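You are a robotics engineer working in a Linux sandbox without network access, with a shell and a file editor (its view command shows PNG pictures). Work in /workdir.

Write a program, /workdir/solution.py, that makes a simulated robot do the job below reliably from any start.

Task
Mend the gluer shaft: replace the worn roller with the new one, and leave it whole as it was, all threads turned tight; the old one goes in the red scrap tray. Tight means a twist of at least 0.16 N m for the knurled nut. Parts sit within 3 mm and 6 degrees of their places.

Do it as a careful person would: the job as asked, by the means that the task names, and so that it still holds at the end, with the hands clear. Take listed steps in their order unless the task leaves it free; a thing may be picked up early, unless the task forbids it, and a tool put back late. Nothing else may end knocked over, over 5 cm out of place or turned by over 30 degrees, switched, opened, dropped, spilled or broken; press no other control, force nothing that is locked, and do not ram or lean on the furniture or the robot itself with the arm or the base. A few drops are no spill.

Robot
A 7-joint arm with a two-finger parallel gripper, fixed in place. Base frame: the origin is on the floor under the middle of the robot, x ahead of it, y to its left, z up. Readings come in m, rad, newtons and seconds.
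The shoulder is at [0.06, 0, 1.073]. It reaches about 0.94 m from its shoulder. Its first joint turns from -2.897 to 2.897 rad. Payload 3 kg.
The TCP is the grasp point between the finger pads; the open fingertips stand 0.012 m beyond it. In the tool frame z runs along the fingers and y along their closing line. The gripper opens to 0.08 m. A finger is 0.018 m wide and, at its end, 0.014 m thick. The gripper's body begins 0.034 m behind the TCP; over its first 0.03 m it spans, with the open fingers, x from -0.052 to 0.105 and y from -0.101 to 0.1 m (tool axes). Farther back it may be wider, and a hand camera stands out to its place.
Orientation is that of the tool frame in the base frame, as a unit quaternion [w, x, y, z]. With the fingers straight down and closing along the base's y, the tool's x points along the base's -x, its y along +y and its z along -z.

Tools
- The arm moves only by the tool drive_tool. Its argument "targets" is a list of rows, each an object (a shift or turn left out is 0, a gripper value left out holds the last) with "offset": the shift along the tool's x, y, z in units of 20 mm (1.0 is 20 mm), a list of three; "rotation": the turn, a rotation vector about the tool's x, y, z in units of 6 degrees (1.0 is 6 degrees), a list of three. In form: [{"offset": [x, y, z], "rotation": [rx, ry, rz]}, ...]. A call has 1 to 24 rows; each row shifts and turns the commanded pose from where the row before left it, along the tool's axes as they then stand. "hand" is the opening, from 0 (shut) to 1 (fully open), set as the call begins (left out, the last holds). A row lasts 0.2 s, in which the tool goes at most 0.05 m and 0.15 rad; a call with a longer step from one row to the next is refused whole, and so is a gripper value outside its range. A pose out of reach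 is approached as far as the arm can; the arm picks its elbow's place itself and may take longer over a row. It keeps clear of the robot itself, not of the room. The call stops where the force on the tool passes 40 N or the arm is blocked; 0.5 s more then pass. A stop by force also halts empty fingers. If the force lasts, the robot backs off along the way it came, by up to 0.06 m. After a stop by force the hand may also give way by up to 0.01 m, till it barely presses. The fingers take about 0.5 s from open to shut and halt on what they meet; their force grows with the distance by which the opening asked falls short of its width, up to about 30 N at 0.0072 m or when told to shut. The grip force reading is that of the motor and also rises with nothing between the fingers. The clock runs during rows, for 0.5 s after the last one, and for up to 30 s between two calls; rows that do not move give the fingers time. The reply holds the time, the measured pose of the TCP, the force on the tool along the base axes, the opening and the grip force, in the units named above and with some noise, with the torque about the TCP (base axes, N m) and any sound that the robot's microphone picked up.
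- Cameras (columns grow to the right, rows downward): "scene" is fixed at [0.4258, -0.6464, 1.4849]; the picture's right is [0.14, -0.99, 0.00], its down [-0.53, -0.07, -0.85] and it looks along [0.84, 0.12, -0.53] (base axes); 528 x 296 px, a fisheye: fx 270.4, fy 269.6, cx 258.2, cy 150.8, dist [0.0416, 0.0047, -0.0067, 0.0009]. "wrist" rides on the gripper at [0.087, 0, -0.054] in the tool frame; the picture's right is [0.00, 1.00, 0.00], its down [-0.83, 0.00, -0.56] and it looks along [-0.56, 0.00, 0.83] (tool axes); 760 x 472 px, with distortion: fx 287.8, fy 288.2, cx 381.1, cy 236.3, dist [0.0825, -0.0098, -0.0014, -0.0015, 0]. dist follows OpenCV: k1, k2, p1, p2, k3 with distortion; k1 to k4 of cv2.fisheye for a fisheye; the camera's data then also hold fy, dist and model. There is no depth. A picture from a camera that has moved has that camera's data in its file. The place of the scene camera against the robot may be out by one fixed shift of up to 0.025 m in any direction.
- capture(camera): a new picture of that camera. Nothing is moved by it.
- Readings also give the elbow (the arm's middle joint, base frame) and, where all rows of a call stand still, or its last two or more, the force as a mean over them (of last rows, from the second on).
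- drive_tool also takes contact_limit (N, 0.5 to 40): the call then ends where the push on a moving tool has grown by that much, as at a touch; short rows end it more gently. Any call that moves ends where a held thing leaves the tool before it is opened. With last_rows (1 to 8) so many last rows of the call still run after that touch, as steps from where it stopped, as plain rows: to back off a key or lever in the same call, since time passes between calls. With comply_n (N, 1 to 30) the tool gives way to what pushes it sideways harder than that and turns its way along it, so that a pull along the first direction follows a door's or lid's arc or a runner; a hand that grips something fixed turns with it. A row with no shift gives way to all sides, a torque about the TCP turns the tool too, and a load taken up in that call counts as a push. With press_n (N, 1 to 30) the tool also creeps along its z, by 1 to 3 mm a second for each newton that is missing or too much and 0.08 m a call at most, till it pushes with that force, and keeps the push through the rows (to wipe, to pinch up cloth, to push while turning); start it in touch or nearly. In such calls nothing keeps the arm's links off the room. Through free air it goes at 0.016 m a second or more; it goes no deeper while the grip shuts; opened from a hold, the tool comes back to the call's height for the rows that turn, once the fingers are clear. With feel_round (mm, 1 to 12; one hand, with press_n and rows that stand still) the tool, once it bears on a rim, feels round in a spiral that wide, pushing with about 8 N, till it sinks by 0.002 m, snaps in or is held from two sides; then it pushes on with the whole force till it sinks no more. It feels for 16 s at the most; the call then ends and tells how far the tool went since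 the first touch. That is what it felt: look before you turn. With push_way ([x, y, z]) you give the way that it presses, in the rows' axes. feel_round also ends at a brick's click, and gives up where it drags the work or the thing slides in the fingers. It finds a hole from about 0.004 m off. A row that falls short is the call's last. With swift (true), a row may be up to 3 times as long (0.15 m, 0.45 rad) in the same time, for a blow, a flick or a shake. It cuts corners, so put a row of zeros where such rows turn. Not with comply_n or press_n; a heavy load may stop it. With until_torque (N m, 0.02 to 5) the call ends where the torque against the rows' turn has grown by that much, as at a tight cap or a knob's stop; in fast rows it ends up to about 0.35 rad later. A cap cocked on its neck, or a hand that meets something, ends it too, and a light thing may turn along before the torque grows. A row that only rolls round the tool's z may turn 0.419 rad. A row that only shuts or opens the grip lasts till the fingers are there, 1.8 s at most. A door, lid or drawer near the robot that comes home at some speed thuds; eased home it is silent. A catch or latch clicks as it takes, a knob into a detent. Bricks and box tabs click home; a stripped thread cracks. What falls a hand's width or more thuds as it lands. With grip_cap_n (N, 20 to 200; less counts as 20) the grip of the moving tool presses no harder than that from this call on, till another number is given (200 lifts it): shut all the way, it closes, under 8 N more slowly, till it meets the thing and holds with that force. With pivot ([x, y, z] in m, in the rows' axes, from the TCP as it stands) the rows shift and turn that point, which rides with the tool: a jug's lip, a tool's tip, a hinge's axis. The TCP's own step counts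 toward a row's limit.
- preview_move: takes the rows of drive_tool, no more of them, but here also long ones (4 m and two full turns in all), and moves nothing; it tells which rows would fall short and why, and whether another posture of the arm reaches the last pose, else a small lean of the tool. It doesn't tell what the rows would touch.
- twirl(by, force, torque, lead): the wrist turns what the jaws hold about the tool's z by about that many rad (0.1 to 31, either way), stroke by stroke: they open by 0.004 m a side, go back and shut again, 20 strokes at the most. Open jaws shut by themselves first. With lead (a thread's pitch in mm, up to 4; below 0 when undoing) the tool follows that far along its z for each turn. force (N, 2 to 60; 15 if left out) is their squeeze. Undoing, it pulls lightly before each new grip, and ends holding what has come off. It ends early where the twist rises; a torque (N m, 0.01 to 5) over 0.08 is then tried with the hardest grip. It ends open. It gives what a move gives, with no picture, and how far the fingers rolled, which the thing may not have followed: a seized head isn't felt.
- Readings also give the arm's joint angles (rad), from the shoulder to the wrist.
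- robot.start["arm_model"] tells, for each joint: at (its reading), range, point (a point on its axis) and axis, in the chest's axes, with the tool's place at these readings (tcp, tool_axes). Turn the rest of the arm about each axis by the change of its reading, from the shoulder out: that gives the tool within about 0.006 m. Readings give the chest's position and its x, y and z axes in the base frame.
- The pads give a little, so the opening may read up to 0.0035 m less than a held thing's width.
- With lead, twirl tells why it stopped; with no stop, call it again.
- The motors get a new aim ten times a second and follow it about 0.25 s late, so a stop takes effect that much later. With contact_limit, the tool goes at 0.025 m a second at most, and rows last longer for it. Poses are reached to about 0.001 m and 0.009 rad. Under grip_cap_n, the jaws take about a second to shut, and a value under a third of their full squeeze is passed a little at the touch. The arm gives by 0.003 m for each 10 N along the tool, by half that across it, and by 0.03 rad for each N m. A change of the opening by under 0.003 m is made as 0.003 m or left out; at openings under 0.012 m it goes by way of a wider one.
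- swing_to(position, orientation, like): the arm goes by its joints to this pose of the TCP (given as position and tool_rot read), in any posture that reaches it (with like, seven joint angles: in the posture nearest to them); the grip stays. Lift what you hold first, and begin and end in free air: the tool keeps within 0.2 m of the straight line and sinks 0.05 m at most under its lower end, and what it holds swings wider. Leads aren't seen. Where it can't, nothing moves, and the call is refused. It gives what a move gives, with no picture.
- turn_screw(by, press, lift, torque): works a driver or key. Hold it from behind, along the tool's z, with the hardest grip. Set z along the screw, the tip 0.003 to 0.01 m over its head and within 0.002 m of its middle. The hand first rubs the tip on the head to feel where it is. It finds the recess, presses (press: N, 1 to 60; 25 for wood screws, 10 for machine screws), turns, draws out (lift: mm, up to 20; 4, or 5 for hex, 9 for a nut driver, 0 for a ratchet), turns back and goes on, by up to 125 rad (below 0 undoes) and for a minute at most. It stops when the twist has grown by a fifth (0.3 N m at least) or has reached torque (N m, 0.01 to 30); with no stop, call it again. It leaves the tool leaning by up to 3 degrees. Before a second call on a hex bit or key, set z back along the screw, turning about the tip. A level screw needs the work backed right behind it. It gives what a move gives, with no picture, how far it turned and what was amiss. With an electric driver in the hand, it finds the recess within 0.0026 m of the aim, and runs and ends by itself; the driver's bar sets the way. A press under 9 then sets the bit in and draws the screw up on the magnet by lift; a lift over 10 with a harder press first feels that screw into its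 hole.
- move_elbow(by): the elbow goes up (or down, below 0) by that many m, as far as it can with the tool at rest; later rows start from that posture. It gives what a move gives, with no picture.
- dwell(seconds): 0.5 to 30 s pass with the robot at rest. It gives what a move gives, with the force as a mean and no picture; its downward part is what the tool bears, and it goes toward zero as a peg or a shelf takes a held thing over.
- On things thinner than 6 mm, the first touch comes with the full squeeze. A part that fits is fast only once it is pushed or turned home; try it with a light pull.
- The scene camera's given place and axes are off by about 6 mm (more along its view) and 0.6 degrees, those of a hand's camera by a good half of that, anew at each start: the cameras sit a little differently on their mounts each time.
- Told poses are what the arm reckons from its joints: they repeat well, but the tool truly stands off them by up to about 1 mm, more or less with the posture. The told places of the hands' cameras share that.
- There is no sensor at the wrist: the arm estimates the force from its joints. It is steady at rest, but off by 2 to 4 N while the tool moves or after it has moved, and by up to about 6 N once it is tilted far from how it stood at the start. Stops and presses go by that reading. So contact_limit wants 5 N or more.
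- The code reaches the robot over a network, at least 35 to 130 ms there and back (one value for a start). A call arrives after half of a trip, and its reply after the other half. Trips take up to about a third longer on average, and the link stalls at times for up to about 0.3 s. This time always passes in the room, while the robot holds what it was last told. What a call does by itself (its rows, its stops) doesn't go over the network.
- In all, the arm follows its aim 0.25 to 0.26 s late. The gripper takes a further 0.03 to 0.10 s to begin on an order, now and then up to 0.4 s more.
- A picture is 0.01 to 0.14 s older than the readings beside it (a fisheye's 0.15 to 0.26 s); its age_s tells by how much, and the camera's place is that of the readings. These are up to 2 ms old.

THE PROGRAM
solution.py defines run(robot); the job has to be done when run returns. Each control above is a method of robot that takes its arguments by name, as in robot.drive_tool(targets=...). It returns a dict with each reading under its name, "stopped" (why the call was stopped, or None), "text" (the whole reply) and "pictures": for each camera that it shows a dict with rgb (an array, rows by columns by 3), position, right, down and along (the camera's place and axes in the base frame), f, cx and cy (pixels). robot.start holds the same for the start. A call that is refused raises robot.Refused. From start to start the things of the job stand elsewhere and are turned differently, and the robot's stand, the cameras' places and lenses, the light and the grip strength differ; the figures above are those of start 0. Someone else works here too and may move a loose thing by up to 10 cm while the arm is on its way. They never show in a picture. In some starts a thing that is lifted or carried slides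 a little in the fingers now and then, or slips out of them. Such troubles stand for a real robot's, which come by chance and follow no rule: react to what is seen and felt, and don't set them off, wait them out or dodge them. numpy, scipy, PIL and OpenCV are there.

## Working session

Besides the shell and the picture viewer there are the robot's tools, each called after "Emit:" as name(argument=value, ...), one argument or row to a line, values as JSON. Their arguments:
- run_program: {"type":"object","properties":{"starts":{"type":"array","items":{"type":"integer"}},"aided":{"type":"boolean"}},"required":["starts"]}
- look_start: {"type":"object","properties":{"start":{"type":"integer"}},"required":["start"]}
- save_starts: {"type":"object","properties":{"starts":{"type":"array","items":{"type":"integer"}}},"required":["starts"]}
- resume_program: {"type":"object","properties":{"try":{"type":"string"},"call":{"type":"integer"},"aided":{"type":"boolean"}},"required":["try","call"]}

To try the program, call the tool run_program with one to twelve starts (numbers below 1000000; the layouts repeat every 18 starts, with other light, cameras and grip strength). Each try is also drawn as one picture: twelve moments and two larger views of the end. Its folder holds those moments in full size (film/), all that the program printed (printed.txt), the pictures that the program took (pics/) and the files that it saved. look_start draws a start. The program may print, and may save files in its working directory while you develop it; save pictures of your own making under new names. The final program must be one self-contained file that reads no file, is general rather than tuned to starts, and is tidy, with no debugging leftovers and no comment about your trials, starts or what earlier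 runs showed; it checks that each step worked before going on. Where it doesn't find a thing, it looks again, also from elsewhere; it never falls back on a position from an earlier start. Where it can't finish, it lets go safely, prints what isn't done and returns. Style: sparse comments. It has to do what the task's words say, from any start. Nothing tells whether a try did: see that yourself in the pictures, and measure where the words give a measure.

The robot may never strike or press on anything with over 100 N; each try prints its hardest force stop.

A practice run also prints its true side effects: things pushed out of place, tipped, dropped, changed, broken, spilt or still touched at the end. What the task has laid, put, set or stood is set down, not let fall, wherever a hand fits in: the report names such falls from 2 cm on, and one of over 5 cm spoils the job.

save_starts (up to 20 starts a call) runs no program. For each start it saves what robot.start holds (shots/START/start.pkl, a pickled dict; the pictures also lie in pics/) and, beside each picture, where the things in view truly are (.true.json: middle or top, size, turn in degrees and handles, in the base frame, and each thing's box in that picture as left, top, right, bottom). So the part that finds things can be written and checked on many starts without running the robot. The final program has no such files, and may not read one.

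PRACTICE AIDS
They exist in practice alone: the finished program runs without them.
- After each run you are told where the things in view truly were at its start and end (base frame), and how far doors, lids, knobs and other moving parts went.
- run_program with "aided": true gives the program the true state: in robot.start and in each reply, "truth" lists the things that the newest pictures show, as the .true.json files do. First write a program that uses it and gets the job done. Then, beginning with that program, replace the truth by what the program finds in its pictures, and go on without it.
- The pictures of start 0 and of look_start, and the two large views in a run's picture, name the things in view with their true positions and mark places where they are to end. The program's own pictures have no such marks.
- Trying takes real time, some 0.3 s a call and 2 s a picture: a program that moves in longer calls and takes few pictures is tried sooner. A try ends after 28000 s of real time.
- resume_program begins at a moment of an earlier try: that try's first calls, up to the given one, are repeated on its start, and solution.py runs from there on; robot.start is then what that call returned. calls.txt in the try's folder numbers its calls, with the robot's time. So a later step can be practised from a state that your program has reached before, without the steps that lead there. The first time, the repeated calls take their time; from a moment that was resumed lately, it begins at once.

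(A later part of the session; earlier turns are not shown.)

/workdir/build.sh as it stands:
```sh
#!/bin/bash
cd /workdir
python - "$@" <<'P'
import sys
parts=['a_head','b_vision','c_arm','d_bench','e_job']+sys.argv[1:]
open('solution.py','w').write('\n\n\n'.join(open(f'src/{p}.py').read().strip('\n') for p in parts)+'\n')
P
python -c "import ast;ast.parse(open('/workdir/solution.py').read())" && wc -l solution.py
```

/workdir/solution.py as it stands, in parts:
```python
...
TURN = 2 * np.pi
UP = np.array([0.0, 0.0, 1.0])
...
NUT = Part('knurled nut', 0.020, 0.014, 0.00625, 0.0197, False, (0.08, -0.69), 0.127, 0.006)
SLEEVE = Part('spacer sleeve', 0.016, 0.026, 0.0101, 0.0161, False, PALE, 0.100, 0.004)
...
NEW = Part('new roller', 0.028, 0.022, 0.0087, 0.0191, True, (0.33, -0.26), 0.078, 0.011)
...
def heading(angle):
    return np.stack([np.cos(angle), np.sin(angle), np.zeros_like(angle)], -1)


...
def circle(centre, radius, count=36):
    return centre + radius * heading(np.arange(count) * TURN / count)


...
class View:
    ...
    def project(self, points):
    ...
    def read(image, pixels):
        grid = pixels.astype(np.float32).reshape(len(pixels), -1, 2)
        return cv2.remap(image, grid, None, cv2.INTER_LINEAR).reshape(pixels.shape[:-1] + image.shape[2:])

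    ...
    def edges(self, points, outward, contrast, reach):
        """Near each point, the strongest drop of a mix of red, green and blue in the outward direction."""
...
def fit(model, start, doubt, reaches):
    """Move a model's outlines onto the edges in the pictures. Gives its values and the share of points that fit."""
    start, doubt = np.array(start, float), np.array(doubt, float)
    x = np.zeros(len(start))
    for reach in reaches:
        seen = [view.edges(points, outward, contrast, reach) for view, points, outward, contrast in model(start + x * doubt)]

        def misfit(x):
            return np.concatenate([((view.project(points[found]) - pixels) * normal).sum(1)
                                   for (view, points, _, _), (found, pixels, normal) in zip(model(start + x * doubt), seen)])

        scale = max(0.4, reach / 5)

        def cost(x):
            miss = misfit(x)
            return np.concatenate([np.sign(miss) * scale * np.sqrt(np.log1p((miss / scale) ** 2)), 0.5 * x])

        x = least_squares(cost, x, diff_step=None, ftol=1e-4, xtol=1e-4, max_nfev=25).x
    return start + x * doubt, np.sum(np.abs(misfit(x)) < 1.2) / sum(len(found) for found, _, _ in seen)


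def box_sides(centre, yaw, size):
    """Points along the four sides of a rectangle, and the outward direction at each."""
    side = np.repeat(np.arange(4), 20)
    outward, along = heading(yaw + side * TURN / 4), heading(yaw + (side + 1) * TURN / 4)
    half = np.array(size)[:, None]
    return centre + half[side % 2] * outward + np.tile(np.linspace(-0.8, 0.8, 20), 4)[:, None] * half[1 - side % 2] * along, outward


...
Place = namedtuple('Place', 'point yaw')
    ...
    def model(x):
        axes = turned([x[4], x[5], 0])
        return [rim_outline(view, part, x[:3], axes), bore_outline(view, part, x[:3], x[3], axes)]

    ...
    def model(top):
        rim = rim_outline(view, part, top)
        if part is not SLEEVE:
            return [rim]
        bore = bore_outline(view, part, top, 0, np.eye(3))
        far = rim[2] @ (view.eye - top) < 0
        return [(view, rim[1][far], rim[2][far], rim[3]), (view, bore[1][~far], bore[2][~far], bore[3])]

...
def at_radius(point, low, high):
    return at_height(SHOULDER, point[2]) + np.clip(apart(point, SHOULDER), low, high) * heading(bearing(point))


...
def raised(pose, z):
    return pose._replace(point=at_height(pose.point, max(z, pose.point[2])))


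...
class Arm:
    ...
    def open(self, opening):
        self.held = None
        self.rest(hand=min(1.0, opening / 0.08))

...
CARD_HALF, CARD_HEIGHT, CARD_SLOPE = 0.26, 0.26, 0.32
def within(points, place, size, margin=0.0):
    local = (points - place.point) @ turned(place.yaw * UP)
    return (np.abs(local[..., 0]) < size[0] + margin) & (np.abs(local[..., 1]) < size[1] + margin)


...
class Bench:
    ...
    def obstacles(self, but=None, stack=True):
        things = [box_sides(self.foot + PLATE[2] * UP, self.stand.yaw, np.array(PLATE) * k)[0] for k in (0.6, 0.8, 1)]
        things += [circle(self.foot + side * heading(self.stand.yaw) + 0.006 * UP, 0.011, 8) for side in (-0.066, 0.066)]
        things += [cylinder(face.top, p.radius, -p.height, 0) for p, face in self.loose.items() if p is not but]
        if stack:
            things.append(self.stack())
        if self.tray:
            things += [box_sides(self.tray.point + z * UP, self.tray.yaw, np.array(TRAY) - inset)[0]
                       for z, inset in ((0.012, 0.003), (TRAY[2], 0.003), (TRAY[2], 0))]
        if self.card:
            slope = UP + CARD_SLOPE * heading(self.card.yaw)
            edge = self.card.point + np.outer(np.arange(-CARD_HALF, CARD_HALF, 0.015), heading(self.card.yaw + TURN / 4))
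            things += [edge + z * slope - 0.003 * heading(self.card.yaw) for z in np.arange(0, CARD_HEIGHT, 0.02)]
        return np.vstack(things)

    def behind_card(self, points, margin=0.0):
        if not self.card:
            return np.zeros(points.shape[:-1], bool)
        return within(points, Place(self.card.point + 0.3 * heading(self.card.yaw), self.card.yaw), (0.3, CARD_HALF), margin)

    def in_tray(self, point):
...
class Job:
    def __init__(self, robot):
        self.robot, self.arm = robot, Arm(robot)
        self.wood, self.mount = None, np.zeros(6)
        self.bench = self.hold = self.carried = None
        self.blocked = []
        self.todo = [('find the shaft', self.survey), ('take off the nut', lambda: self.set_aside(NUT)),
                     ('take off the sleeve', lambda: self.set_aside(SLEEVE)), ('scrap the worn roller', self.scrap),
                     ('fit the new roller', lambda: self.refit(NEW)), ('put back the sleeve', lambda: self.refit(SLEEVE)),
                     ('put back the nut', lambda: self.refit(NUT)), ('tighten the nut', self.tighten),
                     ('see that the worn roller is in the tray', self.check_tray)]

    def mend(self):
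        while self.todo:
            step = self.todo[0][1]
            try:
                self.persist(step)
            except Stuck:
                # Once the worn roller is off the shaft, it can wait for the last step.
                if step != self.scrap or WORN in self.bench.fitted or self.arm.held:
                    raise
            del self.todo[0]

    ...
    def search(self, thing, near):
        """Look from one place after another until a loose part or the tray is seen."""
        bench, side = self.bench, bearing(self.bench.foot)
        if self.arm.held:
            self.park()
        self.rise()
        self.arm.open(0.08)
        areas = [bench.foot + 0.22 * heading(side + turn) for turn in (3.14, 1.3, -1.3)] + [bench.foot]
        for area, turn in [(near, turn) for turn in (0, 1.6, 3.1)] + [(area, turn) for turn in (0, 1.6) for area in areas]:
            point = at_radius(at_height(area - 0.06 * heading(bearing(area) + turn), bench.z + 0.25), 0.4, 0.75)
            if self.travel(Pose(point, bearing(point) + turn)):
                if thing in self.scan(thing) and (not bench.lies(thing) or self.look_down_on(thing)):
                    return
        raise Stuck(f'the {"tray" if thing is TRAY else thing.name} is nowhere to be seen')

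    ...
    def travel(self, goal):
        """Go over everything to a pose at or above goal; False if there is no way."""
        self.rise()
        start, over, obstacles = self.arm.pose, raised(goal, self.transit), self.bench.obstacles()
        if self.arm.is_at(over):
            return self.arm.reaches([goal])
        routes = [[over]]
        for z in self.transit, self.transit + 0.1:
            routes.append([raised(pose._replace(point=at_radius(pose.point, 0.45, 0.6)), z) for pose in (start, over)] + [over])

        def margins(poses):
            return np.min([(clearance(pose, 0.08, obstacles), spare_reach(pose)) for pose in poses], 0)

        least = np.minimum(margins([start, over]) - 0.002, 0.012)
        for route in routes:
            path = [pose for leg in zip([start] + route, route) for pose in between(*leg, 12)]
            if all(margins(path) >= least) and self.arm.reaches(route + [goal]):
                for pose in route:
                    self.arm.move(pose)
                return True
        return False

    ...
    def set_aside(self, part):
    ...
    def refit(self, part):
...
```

```bash
cd /workdir; python - <<'E'
def sub(p, a, b, n=1):
    s=open(p).read(); assert s.count(a)==n, (p, a, s.count(a)); open(p,'w').write(s.replace(a,b))
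A,B,C,D,E=[f'src/{n}.py' for n in ('a_head','b_vision','c_arm','d_bench','e_job')]
sub(B,"seen = [view.edges(points, outward, contrast, reach) for view, points, outward, contrast in model(start + x * doubt)]","seen = [view.edges(*outline, reach) for view, *outline in model(start + x * doubt)]")
sub(B,'''            return np.concatenate([((view.project(points[found]) - pixels) * normal).sum(1)
                                   for (view, points, _, _), (found, pixels, normal) in zip(model(start + x * doubt), seen)])
''','''            pairs = zip(model(start + x * doubt), seen)
            return np.concatenate([((view.project(points[found]) - pixels) * normal).sum(1)
                                   for (view, points, _, _), (found, pixels, normal) in pairs])
''')
sub(B,'''    half = np.array(size)[:, None]
    return centre + half[side % 2] * outward + np.tile(np.linspace(-0.8, 0.8, 20), 4)[:, None] * half[1 - side % 2] * along, outward
''','''    half, spread = np.array(size)[:, None], np.tile(np.linspace(-0.8, 0.8, 20), 4)[:, None]
    return centre + half[side % 2] * outward + spread * half[1 - side % 2] * along, outward
''')
sub(B,"least_squares(cost, x, diff_step=None, ftol","least_squares(cost, x, ftol")
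sub(D,'''        things += [circle(self.foot + side * heading(self.stand.yaw) + 0.006 * UP, 0.011, 8) for side in (-0.066, 0.066)]
''','''        things += [circle(self.foot + ear * heading(self.stand.yaw) + 0.006 * UP, 0.011, 8) for ear in (-0.066, 0.066)]
''')
sub(D,'''            slope = UP + CARD_SLOPE * heading(self.card.yaw)
            edge = self.card.point + np.outer(np.arange(-CARD_HALF, CARD_HALF, 0.015), heading(self.card.yaw + TURN / 4))
            things += [edge + z * slope - 0.003 * heading(self.card.yaw) for z in np.arange(0, CARD_HEIGHT, 0.02)]
''','''            back, along = heading(self.card.yaw), heading(self.card.yaw + TURN / 4)
            edge = self.card.point - 0.003 * back + np.outer(np.arange(-CARD_HALF, CARD_HALF, 0.015), along)
            things += [edge + z * (UP + CARD_SLOPE * back) for z in np.arange(0, CARD_HEIGHT, 0.02)]
''')
sub(D,'''        return within(points, Place(self.card.point + 0.3 * heading(self.card.yaw), self.card.yaw), (0.3, CARD_HALF), margin)
''','''        middle = Place(self.card.point + 0.3 * heading(self.card.yaw), self.card.yaw)
        return within(points, middle, (0.3, CARD_HALF), margin)
''')
s=open(E).read()
a=s.index("        self.todo = ["); b=s.index("    def mend(self)")
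s=s[:a]+'''        self.todo = [('find the shaft', self.survey),
                     ('take off the nut', lambda: self.set_aside(NUT)),
                     ('take off the sleeve', lambda: self.set_aside(SLEEVE)),
                     ('scrap the worn roller', self.scrap),
                     ('fit the new roller', lambda: self.refit(NEW)),
                     ('put back the sleeve', lambda: self.refit(SLEEVE)),
                     ('put back the nut', lambda: self.refit(NUT)),
                     ('tighten the nut', self.tighten),
                     ('see that the worn roller is in the tray', self.scrap)]

'''+s[b:]
open(E,'w').write(s)
sub(E,'''        for area, turn in [(near, turn) for turn in (0, 1.6, 3.1)] + [(area, turn) for turn in (0, 1.6) for area in areas]:
''','''        for turn, area in [*product((0, 1.6, 3.1), [near]), *product((0, 1.6), areas)]:
''')
sub(E,'''        routes = [[over]]
        for z in self.transit, self.transit + 0.1:
            routes.append([raised(pose._replace(point=at_radius(pose.point, 0.45, 0.6)), z) for pose in (start, over)] + [over])
''','''        inner = [pose._replace(point=at_radius(pose.point, 0.45, 0.6)) for pose in (start, over)]
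        routes = [[over]] + [[raised(pose, self.transit + z) for pose in inner] + [over] for z in (0, 0.1)]
''')
sub(E,'''        self.bench = self.hold = self.carried = None
''','''        self.bench = self.transit = self.lowest = self.hold = self.carried = None
''')
E
awk 'length>120{print FILENAME":"FNR": "$0}' src/[a-e]_*.py; ./build.sh; python -m pyflakes solution.py 2>&1 | head; grep -n "#" solution.py | cut -c1-170; grep -n "open(\|import\|truth" solution.py | grep -v "arm.open\|self.open\|def open" 
```

```text
1430 solution.py
python3.13: No module named pyflakes
14:# Colours are (log red/green, log blue/green), measured against the bench's wood.
17:# face: radius of the flat, bright top; seat: height of the part's foot over the bench when on the shaft;
18:# rise: how far over its middle it is gripped.
25:PLATE, TRAY = (0.055, 0.050, 0.008), (0.065, 0.050, 0.025)  # half length, half width, height
27:ASKEW = 0.3  # the tilt beyond which closing fingers no longer right a part
70:# ---------------------------------------------------------------- seeing
357:    # A sheen on the wood is as pale as the sleeve, but not as bright.
464:# ---------------------------------------------------------------- moving
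467:LEAST_TURN, MOST_TURN = -1.7, 3.3  # the wrist's range: the hand's yaw less the arm's bearing
468:ROLL, GENTLE = 0.4, 0.002  # rows for turning about the fingers, and for closing in on a touch
469:WRIST_GIRTHS = 0.065, 0.04  # radius kept free round the wrist: as a rule, and where there is no other way
471:# yaw: the way that the camera looks; lean: how far the fingers point back under the camera.
526:    # With the forearm almost in line with the hand, the bulge may be on either side.
677:# ---------------------------------------------------------------- the bench
795:# ---------------------------------------------------------------- the job
798:DEEP_LEAN = 0.73  # lets the hand's body pass the shaft's tip while the fingers hold the seated roller
801:THREAD_START = 0.0105  # the nut's height over its seat where the thread lets go of it
803:# offset: from the TCP to the part's top, and twist: the turn of its hexagon, both as at yaw 0.
829:                # Once the worn roller is off the shaft, it can wait for the last step.
873:    # ------------------------------------------------------------ looking
986:    # ------------------------------------------------------------ getting about
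1064:    # ------------------------------------------------------------ picking up and setting down
1100:                # Some leans hide the part from the camera; after a few tries the search's find has to do.
1164:    # ------------------------------------------------------------ taking apart
1280:    # ------------------------------------------------------------ putting together
1370:            # Whole strokes stop well short of the seat; the rest is done by feel.
2:from collections import namedtuple
3:from itertools import product
5:import cv2
6:import numpy as np
7:from scipy.optimize import least_squares
8:from scipy.spatial.distance import cdist
9:from scipy.spatial.transform import Rotation
```

```bash
cd /workdir; ./build.sh z_debug
```

```text
1504 solution.py
```

Emit:
run_program(
  starts=[171,172,173,174,175,176,177,178,179,180,181,182],
  aided=true,
)

```text
start 171: the program ran to its end; ended at 430 s after 300 calls; force stops 0; side effects: none; picture: runs/054_start171/film.png
truly, at the start (base frame, m): shaft collar middle [0.625, 0.25, 0.776], turned -90.0 degrees; belt roller middle [0.625, 0.25, 0.793], turned -90.0 degrees; short spacer sleeve middle [0.625, 0.25, 0.811], turned -90.0 degrees; new roller middle [0.6, -0.032, 0.751], turned -168.0 degrees; long spacer sleeve middle [0.625, 0.25, 0.853], turned -90.0 degrees; knurled nut middle [0.625, 0.25, 0.874], turned -90.0 degrees; worn roller middle [0.625, 0.25, 0.829], turned -90.0 degrees; red scrap tray top [0.516, 0.163, 0.744], turned -165.0 degrees; scrap tray middle [0.516, 0.163, 0.752], turned -165.0 degrees
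truly, at the end (base frame, m): shaft collar middle [0.625, 0.25, 0.776], turned -90.0 degrees; belt roller middle [0.625, 0.25, 0.793], turned -90.0 degrees; short spacer sleeve middle [0.625, 0.25, 0.811], turned -90.0 degrees; new roller middle [0.625, 0.25, 0.829], turned -150.0 degrees; long spacer sleeve middle [0.626, 0.25, 0.853], turned -89.0 degrees; knurled nut middle [0.625, 0.25, 0.874], turned 36.0 degrees; worn roller middle [0.516, 0.166, 0.755], turned -135.0 degrees; red scrap tray top [0.516, 0.163, 0.744], turned -165.0 degrees; scrap tray middle [0.516, 0.163, 0.752], turned -165.0 degrees
The new roller is on the shaft, the nut is tight and the worn roller is in the scrap tray.

start 172: the program ran to its end; ended at 387 s after 264 calls; force stops 0; side effects: none; picture: runs/054_start172/film.png
truly, at the start (base frame, m): belt roller middle [0.406, 0.548, 0.793], turned -45.0 degrees; new roller middle [0.575, 0.588, 0.751], turned 100.0 degrees; long spacer sleeve middle [0.406, 0.548, 0.853], turned -45.0 degrees; knurled nut middle [0.406, 0.548, 0.874], turned -45.0 degrees; worn roller middle [0.406, 0.548, 0.829], turned -45.0 degrees; red scrap tray top [0.544, 0.349, 0.744], turned -41.0 degrees
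truly, at the end (base frame, m): shaft collar middle [0.407, 0.548, 0.776], turned -45.0 degrees; belt roller middle [0.407, 0.548, 0.793], turned -45.0 degrees; short spacer sleeve middle [0.407, 0.548, 0.811], turned -45.0 degrees; new roller middle [0.407, 0.548, 0.829], turned 135.0 degrees; long spacer sleeve middle [0.407, 0.548, 0.853], turned -47.0 degrees; knurled nut middle [0.406, 0.548, 0.874], turned 69.0 degrees; worn roller middle [0.543, 0.348, 0.755], turned -26.0 degrees; red scrap tray top [0.544, 0.349, 0.744], turned -41.0 degrees; scrap tray middle [0.544, 0.349, 0.752], turned -41.0 degrees
The new roller is on the shaft, the nut is tight and the worn roller is in the scrap tray.

start 173: the program ran to its end; ended at 484 s after 318 calls; force stops 0; side effects: none; picture: runs/054_start173/film.png
truly, at the start (base frame, m): shaft collar middle [0.477, 0.477, 0.776], turned -45.0 degrees; belt roller middle [0.477, 0.477, 0.793], turned -45.0 degrees; short spacer sleeve middle [0.477, 0.477, 0.811], turned -45.0 degrees; new roller middle [0.343, 0.436, 0.751], turned -72.0 degrees; long spacer sleeve middle [0.477, 0.477, 0.853], turned -45.0 degrees; knurled nut middle [0.477, 0.477, 0.874], turned -45.0 degrees; worn roller middle [0.477, 0.477, 0.829], turned -45.0 degrees; red scrap tray top [0.626, 0.369, 0.744], turned -155.0 degrees
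truly, at the end (base frame, m): belt roller middle [0.477, 0.477, 0.793], turned -45.0 degrees; new roller middle [0.477, 0.478, 0.829], turned -105.0 degrees; long spacer sleeve middle [0.477, 0.478, 0.853], turned -45.0 degrees; knurled nut middle [0.477, 0.477, 0.874], turned 13.0 degrees; worn roller middle [0.626, 0.368, 0.755], turned -9.0 degrees; red scrap tray top [0.626, 0.369, 0.744], turned -155.0 degrees; scrap tray middle [0.626, 0.369, 0.752], turned -155.0 degrees; leaflet middle [0.752, 0.646, 0.873], turned -38.0 degrees
The new roller is on the shaft, the nut is tight and the worn roller is in the scrap tray.

start 174: the program ran to its end; ended at 427 s after 270 calls; force stops 0; side effects: none; picture: runs/054_start174/film.png
truly, at the start (base frame, m): shaft collar middle [0.689, 0.336, 0.776], turned -45.0 degrees; belt roller middle [0.689, 0.336, 0.793], turned -45.0 degrees; short spacer sleeve middle [0.689, 0.336, 0.811], turned -45.0 degrees; new roller middle [0.799, 0.161, 0.751], turned 114.0 degrees; long spacer sleeve middle [0.689, 0.336, 0.853], turned -45.0 degrees; knurled nut middle [0.689, 0.336, 0.874], turned -45.0 degrees; worn roller middle [0.689, 0.336, 0.829], turned -45.0 degrees; red scrap tray top [0.877, 0.269, 0.744], turned -45.0 degrees
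truly, at the end (base frame, m): belt roller middle [0.689, 0.336, 0.793], turned -45.0 degrees; new roller middle [0.689, 0.336, 0.829], turned 133.0 degrees; long spacer sleeve middle [0.689, 0.337, 0.853], turned -47.0 degrees; knurled nut middle [0.689, 0.336, 0.874], turned 86.0 degrees; worn roller middle [0.878, 0.268, 0.755], turned -3.0 degrees; red scrap tray top [0.877, 0.269, 0.744], turned -45.0 degrees; scrap tray middle [0.877, 0.269, 0.752], turned -45.0 degrees; leaflet middle [0.952, 0.528, 0.873], turned -56.0 degrees
The new roller is on the shaft, the nut is tight and the worn roller is in the scrap tray.

start 175: the program ran to its end; ended at 396 s after 276 calls; force stops 0; side effects: none; picture: runs/054_start175/film.png
truly, at the start (base frame, m): shaft collar middle [0.725, 0.0, 0.776], turned -90.0 degrees; belt roller middle [0.725, 0.0, 0.793], turned -90.0 degrees; new roller middle [0.614, -0.088, 0.751], turned -39.0 degrees; long spacer sleeve middle [0.725, 0.0, 0.853], turned -90.0 degrees; knurled nut middle [0.725, 0.0, 0.874], turned -90.0 degrees; worn roller middle [0.725, 0.0, 0.829], turned -90.0 degrees; red scrap tray top [0.81, -0.18, 0.744], turned -90.0 degrees
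truly, at the end (base frame, m): belt roller middle [0.725, 0.0, 0.793], turned -90.0 degrees; new roller middle [0.725, 0.0, 0.829], turned -29.0 degrees; long spacer sleeve middle [0.726, 0.0, 0.853], turned -91.0 degrees; knurled nut middle [0.725, 0.0, 0.874], turned 41.0 degrees; worn roller middle [0.811, -0.181, 0.755], turned -62.0 degrees; red scrap tray top [0.81, -0.18, 0.744], turned -90.0 degrees; scrap tray middle [0.81, -0.18, 0.752], turned -90.0 degrees; leaflet middle [1.078, -0.12, 0.873], turned -96.0 degrees
The new roller is on the shaft, the nut is tight and the worn roller is in the scrap tray.

start 176: the program ran to its end; ended at 394 s after 274 calls; force stops 0; side effects: none; picture: runs/054_start176/film.png
truly, at the start (base frame, m): shaft collar middle [0.675, 0.4, 0.776], turned -90.0 degrees; belt roller middle [0.675, 0.4, 0.793], turned -90.0 degrees; short spacer sleeve middle [0.675, 0.4, 0.811], turned -90.0 degrees; new roller middle [0.611, 0.221, 0.751], turned 143.0 degrees; long spacer sleeve middle [0.675, 0.4, 0.853], turned -90.0 degrees; knurled nut middle [0.675, 0.4, 0.874], turned -90.0 degrees; worn roller middle [0.675, 0.4, 0.829], turned -90.0 degrees; red scrap tray top [0.76, 0.22, 0.744], turned -90.0 degrees
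truly, at the end (base frame, m): shaft collar middle [0.675, 0.4, 0.776], turned -90.0 degrees; belt roller middle [0.675, 0.4, 0.793], turned -90.0 degrees; short spacer sleeve middle [0.675, 0.4, 0.811], turned -90.0 degrees; new roller middle [0.675, 0.4, 0.829], turned 150.0 degrees; long spacer sleeve middle [0.675, 0.399, 0.853], turned -91.0 degrees; knurled nut middle [0.675, 0.4, 0.874], turned 41.0 degrees; worn roller middle [0.759, 0.221, 0.755], turned -85.0 degrees; red scrap tray top [0.76, 0.22, 0.744], turned -90.0 degrees; scrap tray middle [0.76, 0.22, 0.752], turned -90.0 degrees; leaflet middle [0.851, 0.531, 0.873], turned -85.0 degrees
The new roller is on the shaft, the nut is tight and the worn roller is in the scrap tray.

start 177: the program ran to its end; ended at 423 s after 272 calls; force stops 0; side effects: none; picture: runs/054_start177/film.png
truly, at the start (base frame, m): shaft collar middle [0.477, 0.548, 0.776], turned -45.0 degrees; belt roller middle [0.477, 0.548, 0.793], turned -45.0 degrees; new roller middle [0.48, 0.413, 0.751], turned -90.0 degrees; long spacer sleeve middle [0.477, 0.548, 0.853], turned -45.0 degrees; knurled nut middle [0.477, 0.548, 0.874], turned -45.0 degrees; worn roller middle [0.477, 0.548, 0.829], turned -45.0 degrees; red scrap tray top [0.664, 0.481, 0.744], turned -45.0 degrees
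truly, at the end (base frame, m): belt roller middle [0.477, 0.548, 0.793], turned -45.0 degrees; new roller middle [0.477, 0.548, 0.829], turned -105.0 degrees; long spacer sleeve middle [0.477, 0.549, 0.853], turned -46.0 degrees; knurled nut middle [0.477, 0.548, 0.874], turned 75.0 degrees; worn roller middle [0.665, 0.479, 0.755], turned -28.0 degrees; red scrap tray top [0.665, 0.481, 0.744], turned -45.0 degrees; scrap tray middle [0.665, 0.481, 0.752], turned -45.0 degrees; leaflet middle [0.68, 0.807, 0.873], turned -53.0 degrees
The new roller is on the shaft, the nut is tight and the worn roller is in the scrap tray.

start 178: the program ran to its end; ended at 403 s after 275 calls; force stops 0; side effects: none; picture: runs/054_start178/film.png
truly, at the start (base frame, m): shaft collar middle [0.194, 0.689, 0.776], turned -45.0 degrees; belt roller middle [0.194, 0.689, 0.793], turned -45.0 degrees; short spacer sleeve middle [0.194, 0.689, 0.811], turned -45.0 degrees; new roller middle [0.283, 0.622, 0.751], turned 31.0 degrees; long spacer sleeve middle [0.194, 0.689, 0.853], turned -45.0 degrees; knurled nut middle [0.194, 0.689, 0.874], turned -45.0 degrees; worn roller middle [0.194, 0.689, 0.829], turned -45.0 degrees; red scrap tray top [0.325, 0.48, 0.744], turned 47.0 degrees
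truly, at the end (base frame, m): shaft collar middle [0.195, 0.689, 0.776], turned -45.0 degrees; belt roller middle [0.195, 0.689, 0.793], turned -45.0 degrees; short spacer sleeve middle [0.195, 0.689, 0.811], turned -45.0 degrees; new roller middle [0.194, 0.689, 0.829], turned 15.0 degrees; long spacer sleeve middle [0.194, 0.69, 0.853], turned -45.0 degrees; knurled nut middle [0.194, 0.689, 0.874], turned -1.0 degrees; worn roller middle [0.324, 0.478, 0.755], turned -104.0 degrees; red scrap tray top [0.325, 0.48, 0.744], turned 47.0 degrees; scrap tray middle [0.325, 0.48, 0.752], turned 47.0 degrees
The new roller is on the shaft, the nut is tight and the worn roller is in the scrap tray.

start 179: the program ran to its end; ended at 595 s after 402 calls; force stops 0; side effects: none; picture: runs/054_start179/film.png
truly, at the start (base frame, m): shaft collar middle [0.548, 0.548, 0.776], turned -45.0 degrees; belt roller middle [0.548, 0.548, 0.793], turned -45.0 degrees; short spacer sleeve middle [0.548, 0.548, 0.811], turned -45.0 degrees; new roller middle [0.609, 0.351, 0.751], turned -162.0 degrees; long spacer sleeve middle [0.548, 0.548, 0.853], turned -45.0 degrees; knurled nut middle [0.548, 0.548, 0.874], turned -45.0 degrees; worn roller middle [0.548, 0.548, 0.829], turned -45.0 degrees; red scrap tray top [0.735, 0.481, 0.744], turned -45.0 degrees
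truly, at the end (base frame, m): belt roller middle [0.548, 0.548, 0.793], turned -45.0 degrees; new roller middle [0.548, 0.548, 0.829], turned -165.0 degrees; long spacer sleeve middle [0.548, 0.549, 0.853], turned -45.0 degrees; knurled nut middle [0.548, 0.548, 0.874], turned 92.0 degrees; worn roller middle [0.733, 0.481, 0.755], turned -28.0 degrees; red scrap tray top [0.735, 0.481, 0.744], turned -45.0 degrees; scrap tray middle [0.735, 0.481, 0.752], turned -45.0 degrees; leaflet middle [0.727, 0.722, 0.873], turned -45.0 degrees
Trying again: the knurled nut slipped out of the fingers.
Trying again: the knurled nut slipped out of the fingers.
Trying again: the knurled nut slipped out of the fingers.
Trying again: the knurled nut slipped out of the fingers.
Trying again: the nut did not catch the thread that way up.
The new roller is on the shaft, the nut is tight and the worn roller is in the scrap tray.

start 180: the program ran to its end; ended at 435 s after 301 calls; force stops 1, the hardest at 78 N; side effects: none; picture: runs/054_start180/film.png
truly, at the start (base frame, m): shaft collar middle [0.689, 0.336, 0.776], turned -45.0 degrees; belt roller middle [0.689, 0.336, 0.793], turned -45.0 degrees; short spacer sleeve middle [0.689, 0.336, 0.811], turned -45.0 degrees; new roller middle [0.773, 0.122, 0.751], turned 125.0 degrees; long spacer sleeve middle [0.689, 0.336, 0.853], turned -45.0 degrees; knurled nut middle [0.689, 0.336, 0.874], turned -45.0 degrees; worn roller middle [0.689, 0.336, 0.829], turned -45.0 degrees; red scrap tray top [0.877, 0.269, 0.744], turned -45.0 degrees
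truly, at the end (base frame, m): belt roller middle [0.689, 0.336, 0.793], turned -45.0 degrees; new roller middle [0.689, 0.336, 0.829], turned 135.0 degrees; long spacer sleeve middle [0.689, 0.336, 0.853], turned -47.0 degrees; knurled nut middle [0.689, 0.336, 0.874], turned -42.0 degrees; worn roller middle [0.88, 0.27, 0.755], turned -3.0 degrees; red scrap tray top [0.877, 0.27, 0.744], turned -45.0 degrees; scrap tray middle [0.877, 0.27, 0.752], turned -45.0 degrees; leaflet middle [1.001, 0.505, 0.873], turned -51.0 degrees
Trying again: the knurled nut is not on the shaft.
The new roller is on the shaft, the nut is tight and the worn roller is in the scrap tray.

start 181: the program ran to its end; ended at 413 s after 275 calls; force stops 0; side effects: none; picture: runs/054_start181/film.png
truly, at the start (base frame, m): belt roller middle [0.3, 0.575, 0.793], turned 0.0 degrees; new roller middle [0.49, 0.444, 0.751], turned -101.0 degrees; long spacer sleeve middle [0.3, 0.575, 0.853], turned 0.0 degrees; knurled nut middle [0.3, 0.575, 0.874], turned 0.0 degrees; worn roller middle [0.3, 0.575, 0.829], turned 0.0 degrees; red scrap tray top [0.482, 0.631, 0.744], turned 120.0 degrees
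truly, at the end (base frame, m): belt roller middle [0.3, 0.575, 0.793], turned 0.0 degrees; new roller middle [0.3, 0.575, 0.829], turned -60.0 degrees; long spacer sleeve middle [0.301, 0.575, 0.853], turned -1.0 degrees; knurled nut middle [0.3, 0.575, 0.874], turned 121.0 degrees; worn roller middle [0.483, 0.63, 0.755], turned 30.0 degrees; red scrap tray top [0.482, 0.631, 0.744], turned 120.0 degrees; scrap tray middle [0.482, 0.631, 0.752], turned 120.0 degrees; leaflet middle [0.38, 0.854, 0.873], turned 2.0 degrees
The new roller is on the shaft, the nut is tight and the worn roller is in the scrap tray.

start 182: the program ran to its end; ended at 465 s after 318 calls; force stops 0; side effects: none; picture: runs/054_start182/film.png
truly, at the start (base frame, m): shaft collar middle [0.675, 0.05, 0.776], turned -90.0 degrees; belt roller middle [0.675, 0.05, 0.793], turned -90.0 degrees; short spacer sleeve middle [0.675, 0.05, 0.811], turned -90.0 degrees; new roller middle [0.601, -0.075, 0.751], turned -86.0 degrees; long spacer sleeve middle [0.675, 0.05, 0.853], turned -90.0 degrees; knurled nut middle [0.675, 0.05, 0.874], turned -90.0 degrees; worn roller middle [0.675, 0.05, 0.829], turned -90.0 degrees; red scrap tray top [0.76, -0.13, 0.744], turned -90.0 degrees
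truly, at the end (base frame, m): belt roller middle [0.675, 0.05, 0.793], turned -90.0 degrees; new roller middle [0.675, 0.05, 0.829], turned -90.0 degrees; long spacer sleeve middle [0.675, 0.05, 0.853], turned -101.0 degrees; knurled nut middle [0.675, 0.05, 0.874], turned 18.0 degrees; worn roller middle [0.761, -0.131, 0.755], turned -53.0 degrees; red scrap tray top [0.76, -0.13, 0.744], turned -90.0 degrees; scrap tray middle [0.76, -0.13, 0.752], turned -90.0 degrees; leaflet middle [0.994, 0.045, 0.873], turned -80.0 degrees
Trying again: the spacer sleeve slipped out of the fingers.
Trying again: the spacer sleeve slipped out of the fingers.
Trying again: the knurled nut slipped out of the fingers.
The new roller is on the shaft, the nut is tight and the worn roller is in the scrap tray.
```

```bash
cd /workdir; n=$(grep -n ">>> Trying" runs/054_start180/log.txt | head -1 | cut -d: -f1); sed -n "$((n-42)),$((n+50))p" runs/054_start180/log.txt | sed 's/q=\[[^]]*\]//' | grep -v "find_tray\|worn" | cut -c1-250
```

```text
#169 SHOT 25 refit.gap.look
      find_on_shaft spacer sleeve gap 1.14 true [0.69, 0.336, 0.853] -47.0 (0.4s)
#170 271.0 refit.fetch.pick._ap.approach.travel.rise n=2  p=[0.6894, 0.3369, 0.9303] F=[-0.5, 0.2, -0.6] Tz=0.07 w=0.08 g=0.0   
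#172 272.6 refit.fetch.pick._ap.approach.travel n=5  p=[0.5089, 0.3363, 0.9292] F=[0.5, -0.2, 0.3] Tz=-0.09 w=0.08 g=0.0   
      approach knurled nut [0.5094 0.3365 0.7531] turn 0.02 lean 0.0 open 0.06 room 0.0709 spare 0.225
#173 273.9 refit.fetch.pick n=1 {'hand': 0.75} p=[0.5091, 0.3367, 0.9295] F=[0.1, 0.7, 0.5] Tz=-0.13 w=0.0599 g=0.1   
#174 SHOT 26 refit.fetch.pick.scan.look
      find_standing knurled nut [0.5085 0.3359 0.7531] share 0.71 err [-1.5 -0.1 -0.9] yaw 0.0 truetilt 0 (0.2s)
#175 275.7 refit.fetch.pick n=4 {'hand': 0.75} p=[0.5084, 0.3361, 0.7927] F=[-0.1, 0.3, 0.5] Tz=-0.01 w=0.0599 g=0.0   
#176 SHOT 27 refit.fetch.pick.scan.look
      find_standing knurled nut [0.5084 0.3363 0.7539] share 0.83 err [-1.6  0.3 -0.1] yaw -0.0 truetilt 0 (0.2s)
#177 280.8 refit.fetch.pick.grip.feel n=21 {'contact_limit': 8} p=[0.5081, 0.3358, 0.7525] F=[-0.5, 0.4, 0.7] Tz=-0.11 w=0.0599 g=0.1   
#178 282.6 refit.fetch.pick.grip.shut_on.rest n=1 {'hand': 0.0, 'grip_cap_n': 25} p=[0.5079, 0.3358, 0.7523] F=[-1.1, 0.9, 0.6] Tz=-0.1 w=0.0389 g=22.8   
#179 283.4 refit.fetch.pick.grip.shut_on.rest n=1 {'hand': 0.0, 'grip_cap_n': 200} p=[0.5079, 0.3358, 0.7523] F=[-0.9, 0.3, 0.5] Tz=-0.1 w=0.0387 g=35.8   
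#180 285.2 refit.fetch.pick.rise n=6  p=[0.5079, 0.3354, 0.9287] F=[-0.1, 1.2, -3.0] Tz=-0.09 w=0.0387 g=36.4   
#182 286.8 refit.thread_on.over_shaft.travel n=5  p=[0.689, 0.3358, 0.9288] F=[-1.8, 0.3, -0.9] Tz=0.02 w=0.0387 g=36.5   
#183 287.6 refit.thread_on.over_shaft.square.swing n=0  p=[0.6881, 0.3366, 0.9294] F=[-1.0, 0.1, -1.1] Tz=-0.03 w=0.0387 g=36.8   
#184 SHOT 28 refit.thread_on.scan.look
      find_held knurled nut [0.6881 0.3374 0.9312] tilt [0.2 0.3] share 0.88 err [-0.9  0.4  0.2] yaw -0.0 truetilt 0 (0.2s)
#185 288.9 refit.thread_on n=1  p=[0.6882, 0.3364, 0.9046] F=[-1.4, 1.2, -0.4] Tz=-0.03 w=0.0387 g=36.6   
#186 290.1 refit.thread_on.feel n=3 {'contact_limit': 8} p=[0.6886, 0.3355, 0.899] F=[-0.5, 0.8, 0.3] Tz=-0.04 w=0.0387 g=36.9   
#187 291.7 refit.thread_on.slides_on.press.rest n=5 {'press_n': 6, 'comply_n': 3} p=[0.689, 0.3356, 0.8921] F=[-0.4, 0.6, -0.3] Tz=-0.08 w=0.0387 g=37.0   
#188 292.5 refit.thread_on.open.rest n=1 {'hand': 0.7} p=[0.6888, 0.3351, 0.8927] F=[-0.5, 0.7, 1.4] Tz=-0.16 w=0.0556 g=0.2  STOP stopped in row 1: the force on the tool passed its limit at 78 N (the  ['heard: thud']
#189 SHOT 29 refit.gap.look
      find_on_shaft knurled nut gap None true [0.627, 0.265, 0.747] -22.0 (0.0s)
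#190 293.6 refit.gap.over_shaft.travel.rise n=2  p=[0.6884, 0.3345, 0.9294] F=[-0.6, 0.8, -0.1] Tz=-0.19 w=0.0588 g=0.0   
#192 294.4 refit.gap.over_shaft.travel n=1  p=[0.6886, 0.3367, 0.9292] F=[-1.0, 0.1, 0.4] Tz=-0.09 w=0.0588 g=0.0   
#193 295.2 refit.gap.over_shaft.square.swing n=0  p=[0.6886, 0.3366, 0.929] F=[-0.3, 0.3, 0.7] Tz=-0.04 w=0.0588 g=0.2   
#194 296.0 refit.gap.over_shaft.open.rest n=1 {'hand': 1.0} p=[0.6886, 0.3365, 0.9291] F=[-0.2, 0.0, 0.7] Tz=-0.03 w=0.0797 g=0.1   
#195 SHOT 30 refit.gap.look
      find_on_shaft knurled nut gap None true [0.627, 0.265, 0.747] -22.0 (0.0s)
#196 SHOT 31 refit.gap.look
      find_on_shaft knurled nut gap None true [0.627, 0.265, 0.747] -22.0 (0.0s)
#198 299.3 refit.gap.over_shaft.travel n=12  p=[0.6886, 0.3367, 0.9288] F=[-1.7, 0.6, 0.5] Tz=-0.05 w=0.0797 g=0.1   
#199 SHOT 32 refit.gap.look
      find_on_shaft knurled nut gap None true [0.627, 0.265, 0.747] -22.0 (0.0s)
>>> Trying again: the knurled nut is not on the shaft.
#200 301.6 recover.rest n=8  p=[0.6885, 0.3369, 0.9289] F=[-1.6, 0.5, 0.4] Tz=-0.04 w=0.0797 g=0.0   
#201 302.3 recover.open.rest n=1 {'hand': 1.0} p=[0.6885, 0.3369, 0.9289] F=[-1.8, 0.5, 0.5] Tz=-0.04 w=0.0797 g=0.0   
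#202 303.1 refit.fetch.pick.search.open.rest n=1 {'hand': 1.0} p=[0.6885, 0.3369, 0.9289] F=[-1.8, 0.5, 0.4] Tz=-0.03 w=0.0797 g=0.0   
#204 306.2 refit.fetch.pick.search.travel n=12  p=[0.6351, 0.3084, 0.989] F=[-0.7, 0.0, -0.4] Tz=-0.01 w=0.0797 g=0.0   
#205 SHOT 33 refit.fetch.pick.search.scan.look
      find_standing knurled nut [0.6255 0.2656 0.7531] share 0.42 err [-1.5  0.6 -0.9] yaw 0.0 truetilt 0 (0.2s)
#207 308.7 refit.fetch.pick._ap.approach.travel n=3  p=[0.6251, 0.2659, 0.9294] F=[-1.8, 0.8, 1.2] Tz=-0.08 w=0.0797 g=0.1   
      approach knurled nut [0.6255 0.2656 0.7531] turn 0.38 lean 0.0 open 0.06 room 0.0150 spare 0.163
#208 310.0 refit.fetch.pick n=1 {'hand': 0.75} p=[0.6253, 0.265, 0.9291] F=[-1.9, 1.4, 0.4] Tz=-0.08 w=0.0597 g=0.1   
#209 SHOT 34 refit.fetch.pick.scan.look
      find_standing knurled nut [0.6255 0.266  0.7531] share 0.70 err [-1.5  1.  -0.9] yaw 0.0 truetilt 0 (0.2s)
#210 311.9 refit.fetch.pick n=4 {'hand': 0.75} p=[0.6265, 0.2662, 0.7928] F=[0.1, -0.2, -0.1] Tz=-0.01 w=0.0597 g=0.1   
#211 SHOT 35 refit.fetch.pick.scan.look
      find_standing knurled nut [0.6252 0.2657 0.7537] share 0.88 err [-1.8  0.7 -0.3] yaw 0.0 truetilt 0 (0.2s)
#212 317.0 refit.fetch.pick.grip.feel n=21 {'contact_limit': 8} p=[0.6262, 0.2658, 0.7528] F=[-0.3, 0.3, 1.2] Tz=0.02 w=0.0597 g=0.0   
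#213 318.8 refit.fetch.pick.grip.shut_on.rest n=1 {'hand': 0.0, 'grip_cap_n': 25} p=[0.6263, 0.2656, 0.7526] F=[-1.1, 0.6, 1.3] Tz=0.06 w=0.0394 g=23.1   
#214 320.1 refit.fetch.pick.grip.shut_on.rest n=1 {'hand': 0.0, 'grip_cap_n': 200} p=[0.6263, 0.2656, 0.7526] F=[-1.7, 0.4, 1.2] Tz=0.05 w=0.0393 g=36.6   
#215 321.8 refit.fetch.pick.rise n=6  p=[0.6256, 0.2658, 0.9285] F=[-1.0, 0.7, -0.8] Tz=-0.16 w=0.0393 g=36.9   
#217 323.2 refit.thread_on.over_shaft.travel n=3  p=[0.6888, 0.3377, 0.9299] F=[-2.0, -1.0, -1.3] Tz=-0.2 w=0.0393 g=36.5   
#218 324.1 refit.thread_on.over_shaft.square.swing n=0  p=[0.6889, 0.3362, 0.9295] F=[-0.7, 0.1, -0.7] Tz=-0.22 w=0.0393 g=36.4   
#219 SHOT 36 refit.thread_on.scan.look
      find_held knurled nut [0.688  0.3366 0.9309] tilt [0.1 0.3] share 0.91 err [-1.   0.6 -0.1] yaw -0.0 truetilt 0 (0.2s)
#220 325.4 refit.thread_on n=1  p=[0.689, 0.3368, 0.9054] F=[-0.4, -0.2, 0.5] Tz=0.03 w=0.0393 g=36.5   
#221 326.6 refit.thread_on.feel n=3 {'contact_limit': 8} p=[0.6893, 0.3357, 0.8992] F=[-2.1, -0.5, 0.4] Tz=-0.08 w=0.0393 g=36.3   
#222 328.1 refit.thread_on.slides_on.press.rest n=5 {'press_n': 6, 'comply_n': 3} p=[0.6898, 0.336, 0.8931] F=[-0.3, 0.0, -0.5] Tz=-0.1 w=0.0393 g=37.0   
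#223 329.7 refit.thread_on.slides_on.press.rest n=5 {'press_n': 6, 'comply_n': 3} p=[0.6895, 0.3367, 0.8898] F=[-2.4, -1.1, 5.7] Tz=-0.02 w=0.0393 g=37.0   
#224 331.1 refit.thread_on.open.rest n=1 {'hand': 0.7} p=[0.6895, 0.3366, 0.8897] F=[-0.4, -1.0, 0.6] Tz=-0.04 w=0.0562 g=0.0   
#225 SHOT 37 refit.gap.look
      find_on_shaft knurled nut gap 11.07 true [0.689, 0.336, 0.884] -41.0 (0.1s)
#226 SHOT 38 tighten.gap.look
      find_on_shaft knurled nut gap 11.13 true [0.689, 0.336, 0.884] -41.0 (0.1s)
#227 332.4 tighten.reach_nut.over_shaft.travel.rise n=2  p=[0.6898, 0.3359, 0.927] F=[-0.5, 1.1, 0.0] Tz=-0.19 w=0.0562 g=0.0   
#229 333.3 tighten.reach_nut.over_shaft.travel n=1  p=[0.6883, 0.3363, 0.9278] F=[-0.7, -0.4, 0.3] Tz=-0.04 w=0.0562 g=0.2   
#230 334.1 tighten.reach_nut.over_shaft.square.swing n=0  p=[0.6884, 0.3367, 0.9289] F=[0.0, -0.2, 0.8] Tz=-0.01 w=0.0562 g=0.1   
#231 338.9 tighten.reach_nut.feel n=21 {'contact_limit': 8} p=[0.6885, 0.3367, 0.8876] F=[-0.3, 0.8, 1.9] Tz=-0.09 w=0.0562 g=0.1   
#232 339.7 tighten.reach_nut n=1  p=[0.6885, 0.3367, 0.8876] F=[-0.3, 1.0, 1.7] Tz=-0.09 w=0.0562 g=0.1   
#233 342.1 tighten.stroke n=9  p=[0.688, 0.3369, 0.8859] F=[-0.2, 0.2, -0.3] Tz=-0.09 w=0.0562 g=0.1   
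#234 343.4 tighten.stroke.shut_on.rest n=1 {'hand': 0.0, 'grip_cap_n': 30} p=[0.6888, 0.3366, 0.8861] F=[0.5, -0.8, 0.1] Tz=-0.09 w=0.0387 g=29.4   
#235 346.4 tighten.stroke n=12  p=[0.6889, 0.3364, 0.8846] F=[-2.0, -1.1, 0.6] Tz=-0.1 w=0.0387 g=28.9   
#236 347.4 tighten.stroke.open.rest n=1 {'hand': 0.6499999999999999} p=[0.6889, 0.3366, 0.8848] F=[-1.9, 0.5, 1.0] Tz=-0.09 w=0.0517 g=0.1   
#237 SHOT 39 tighten.gap.look
```

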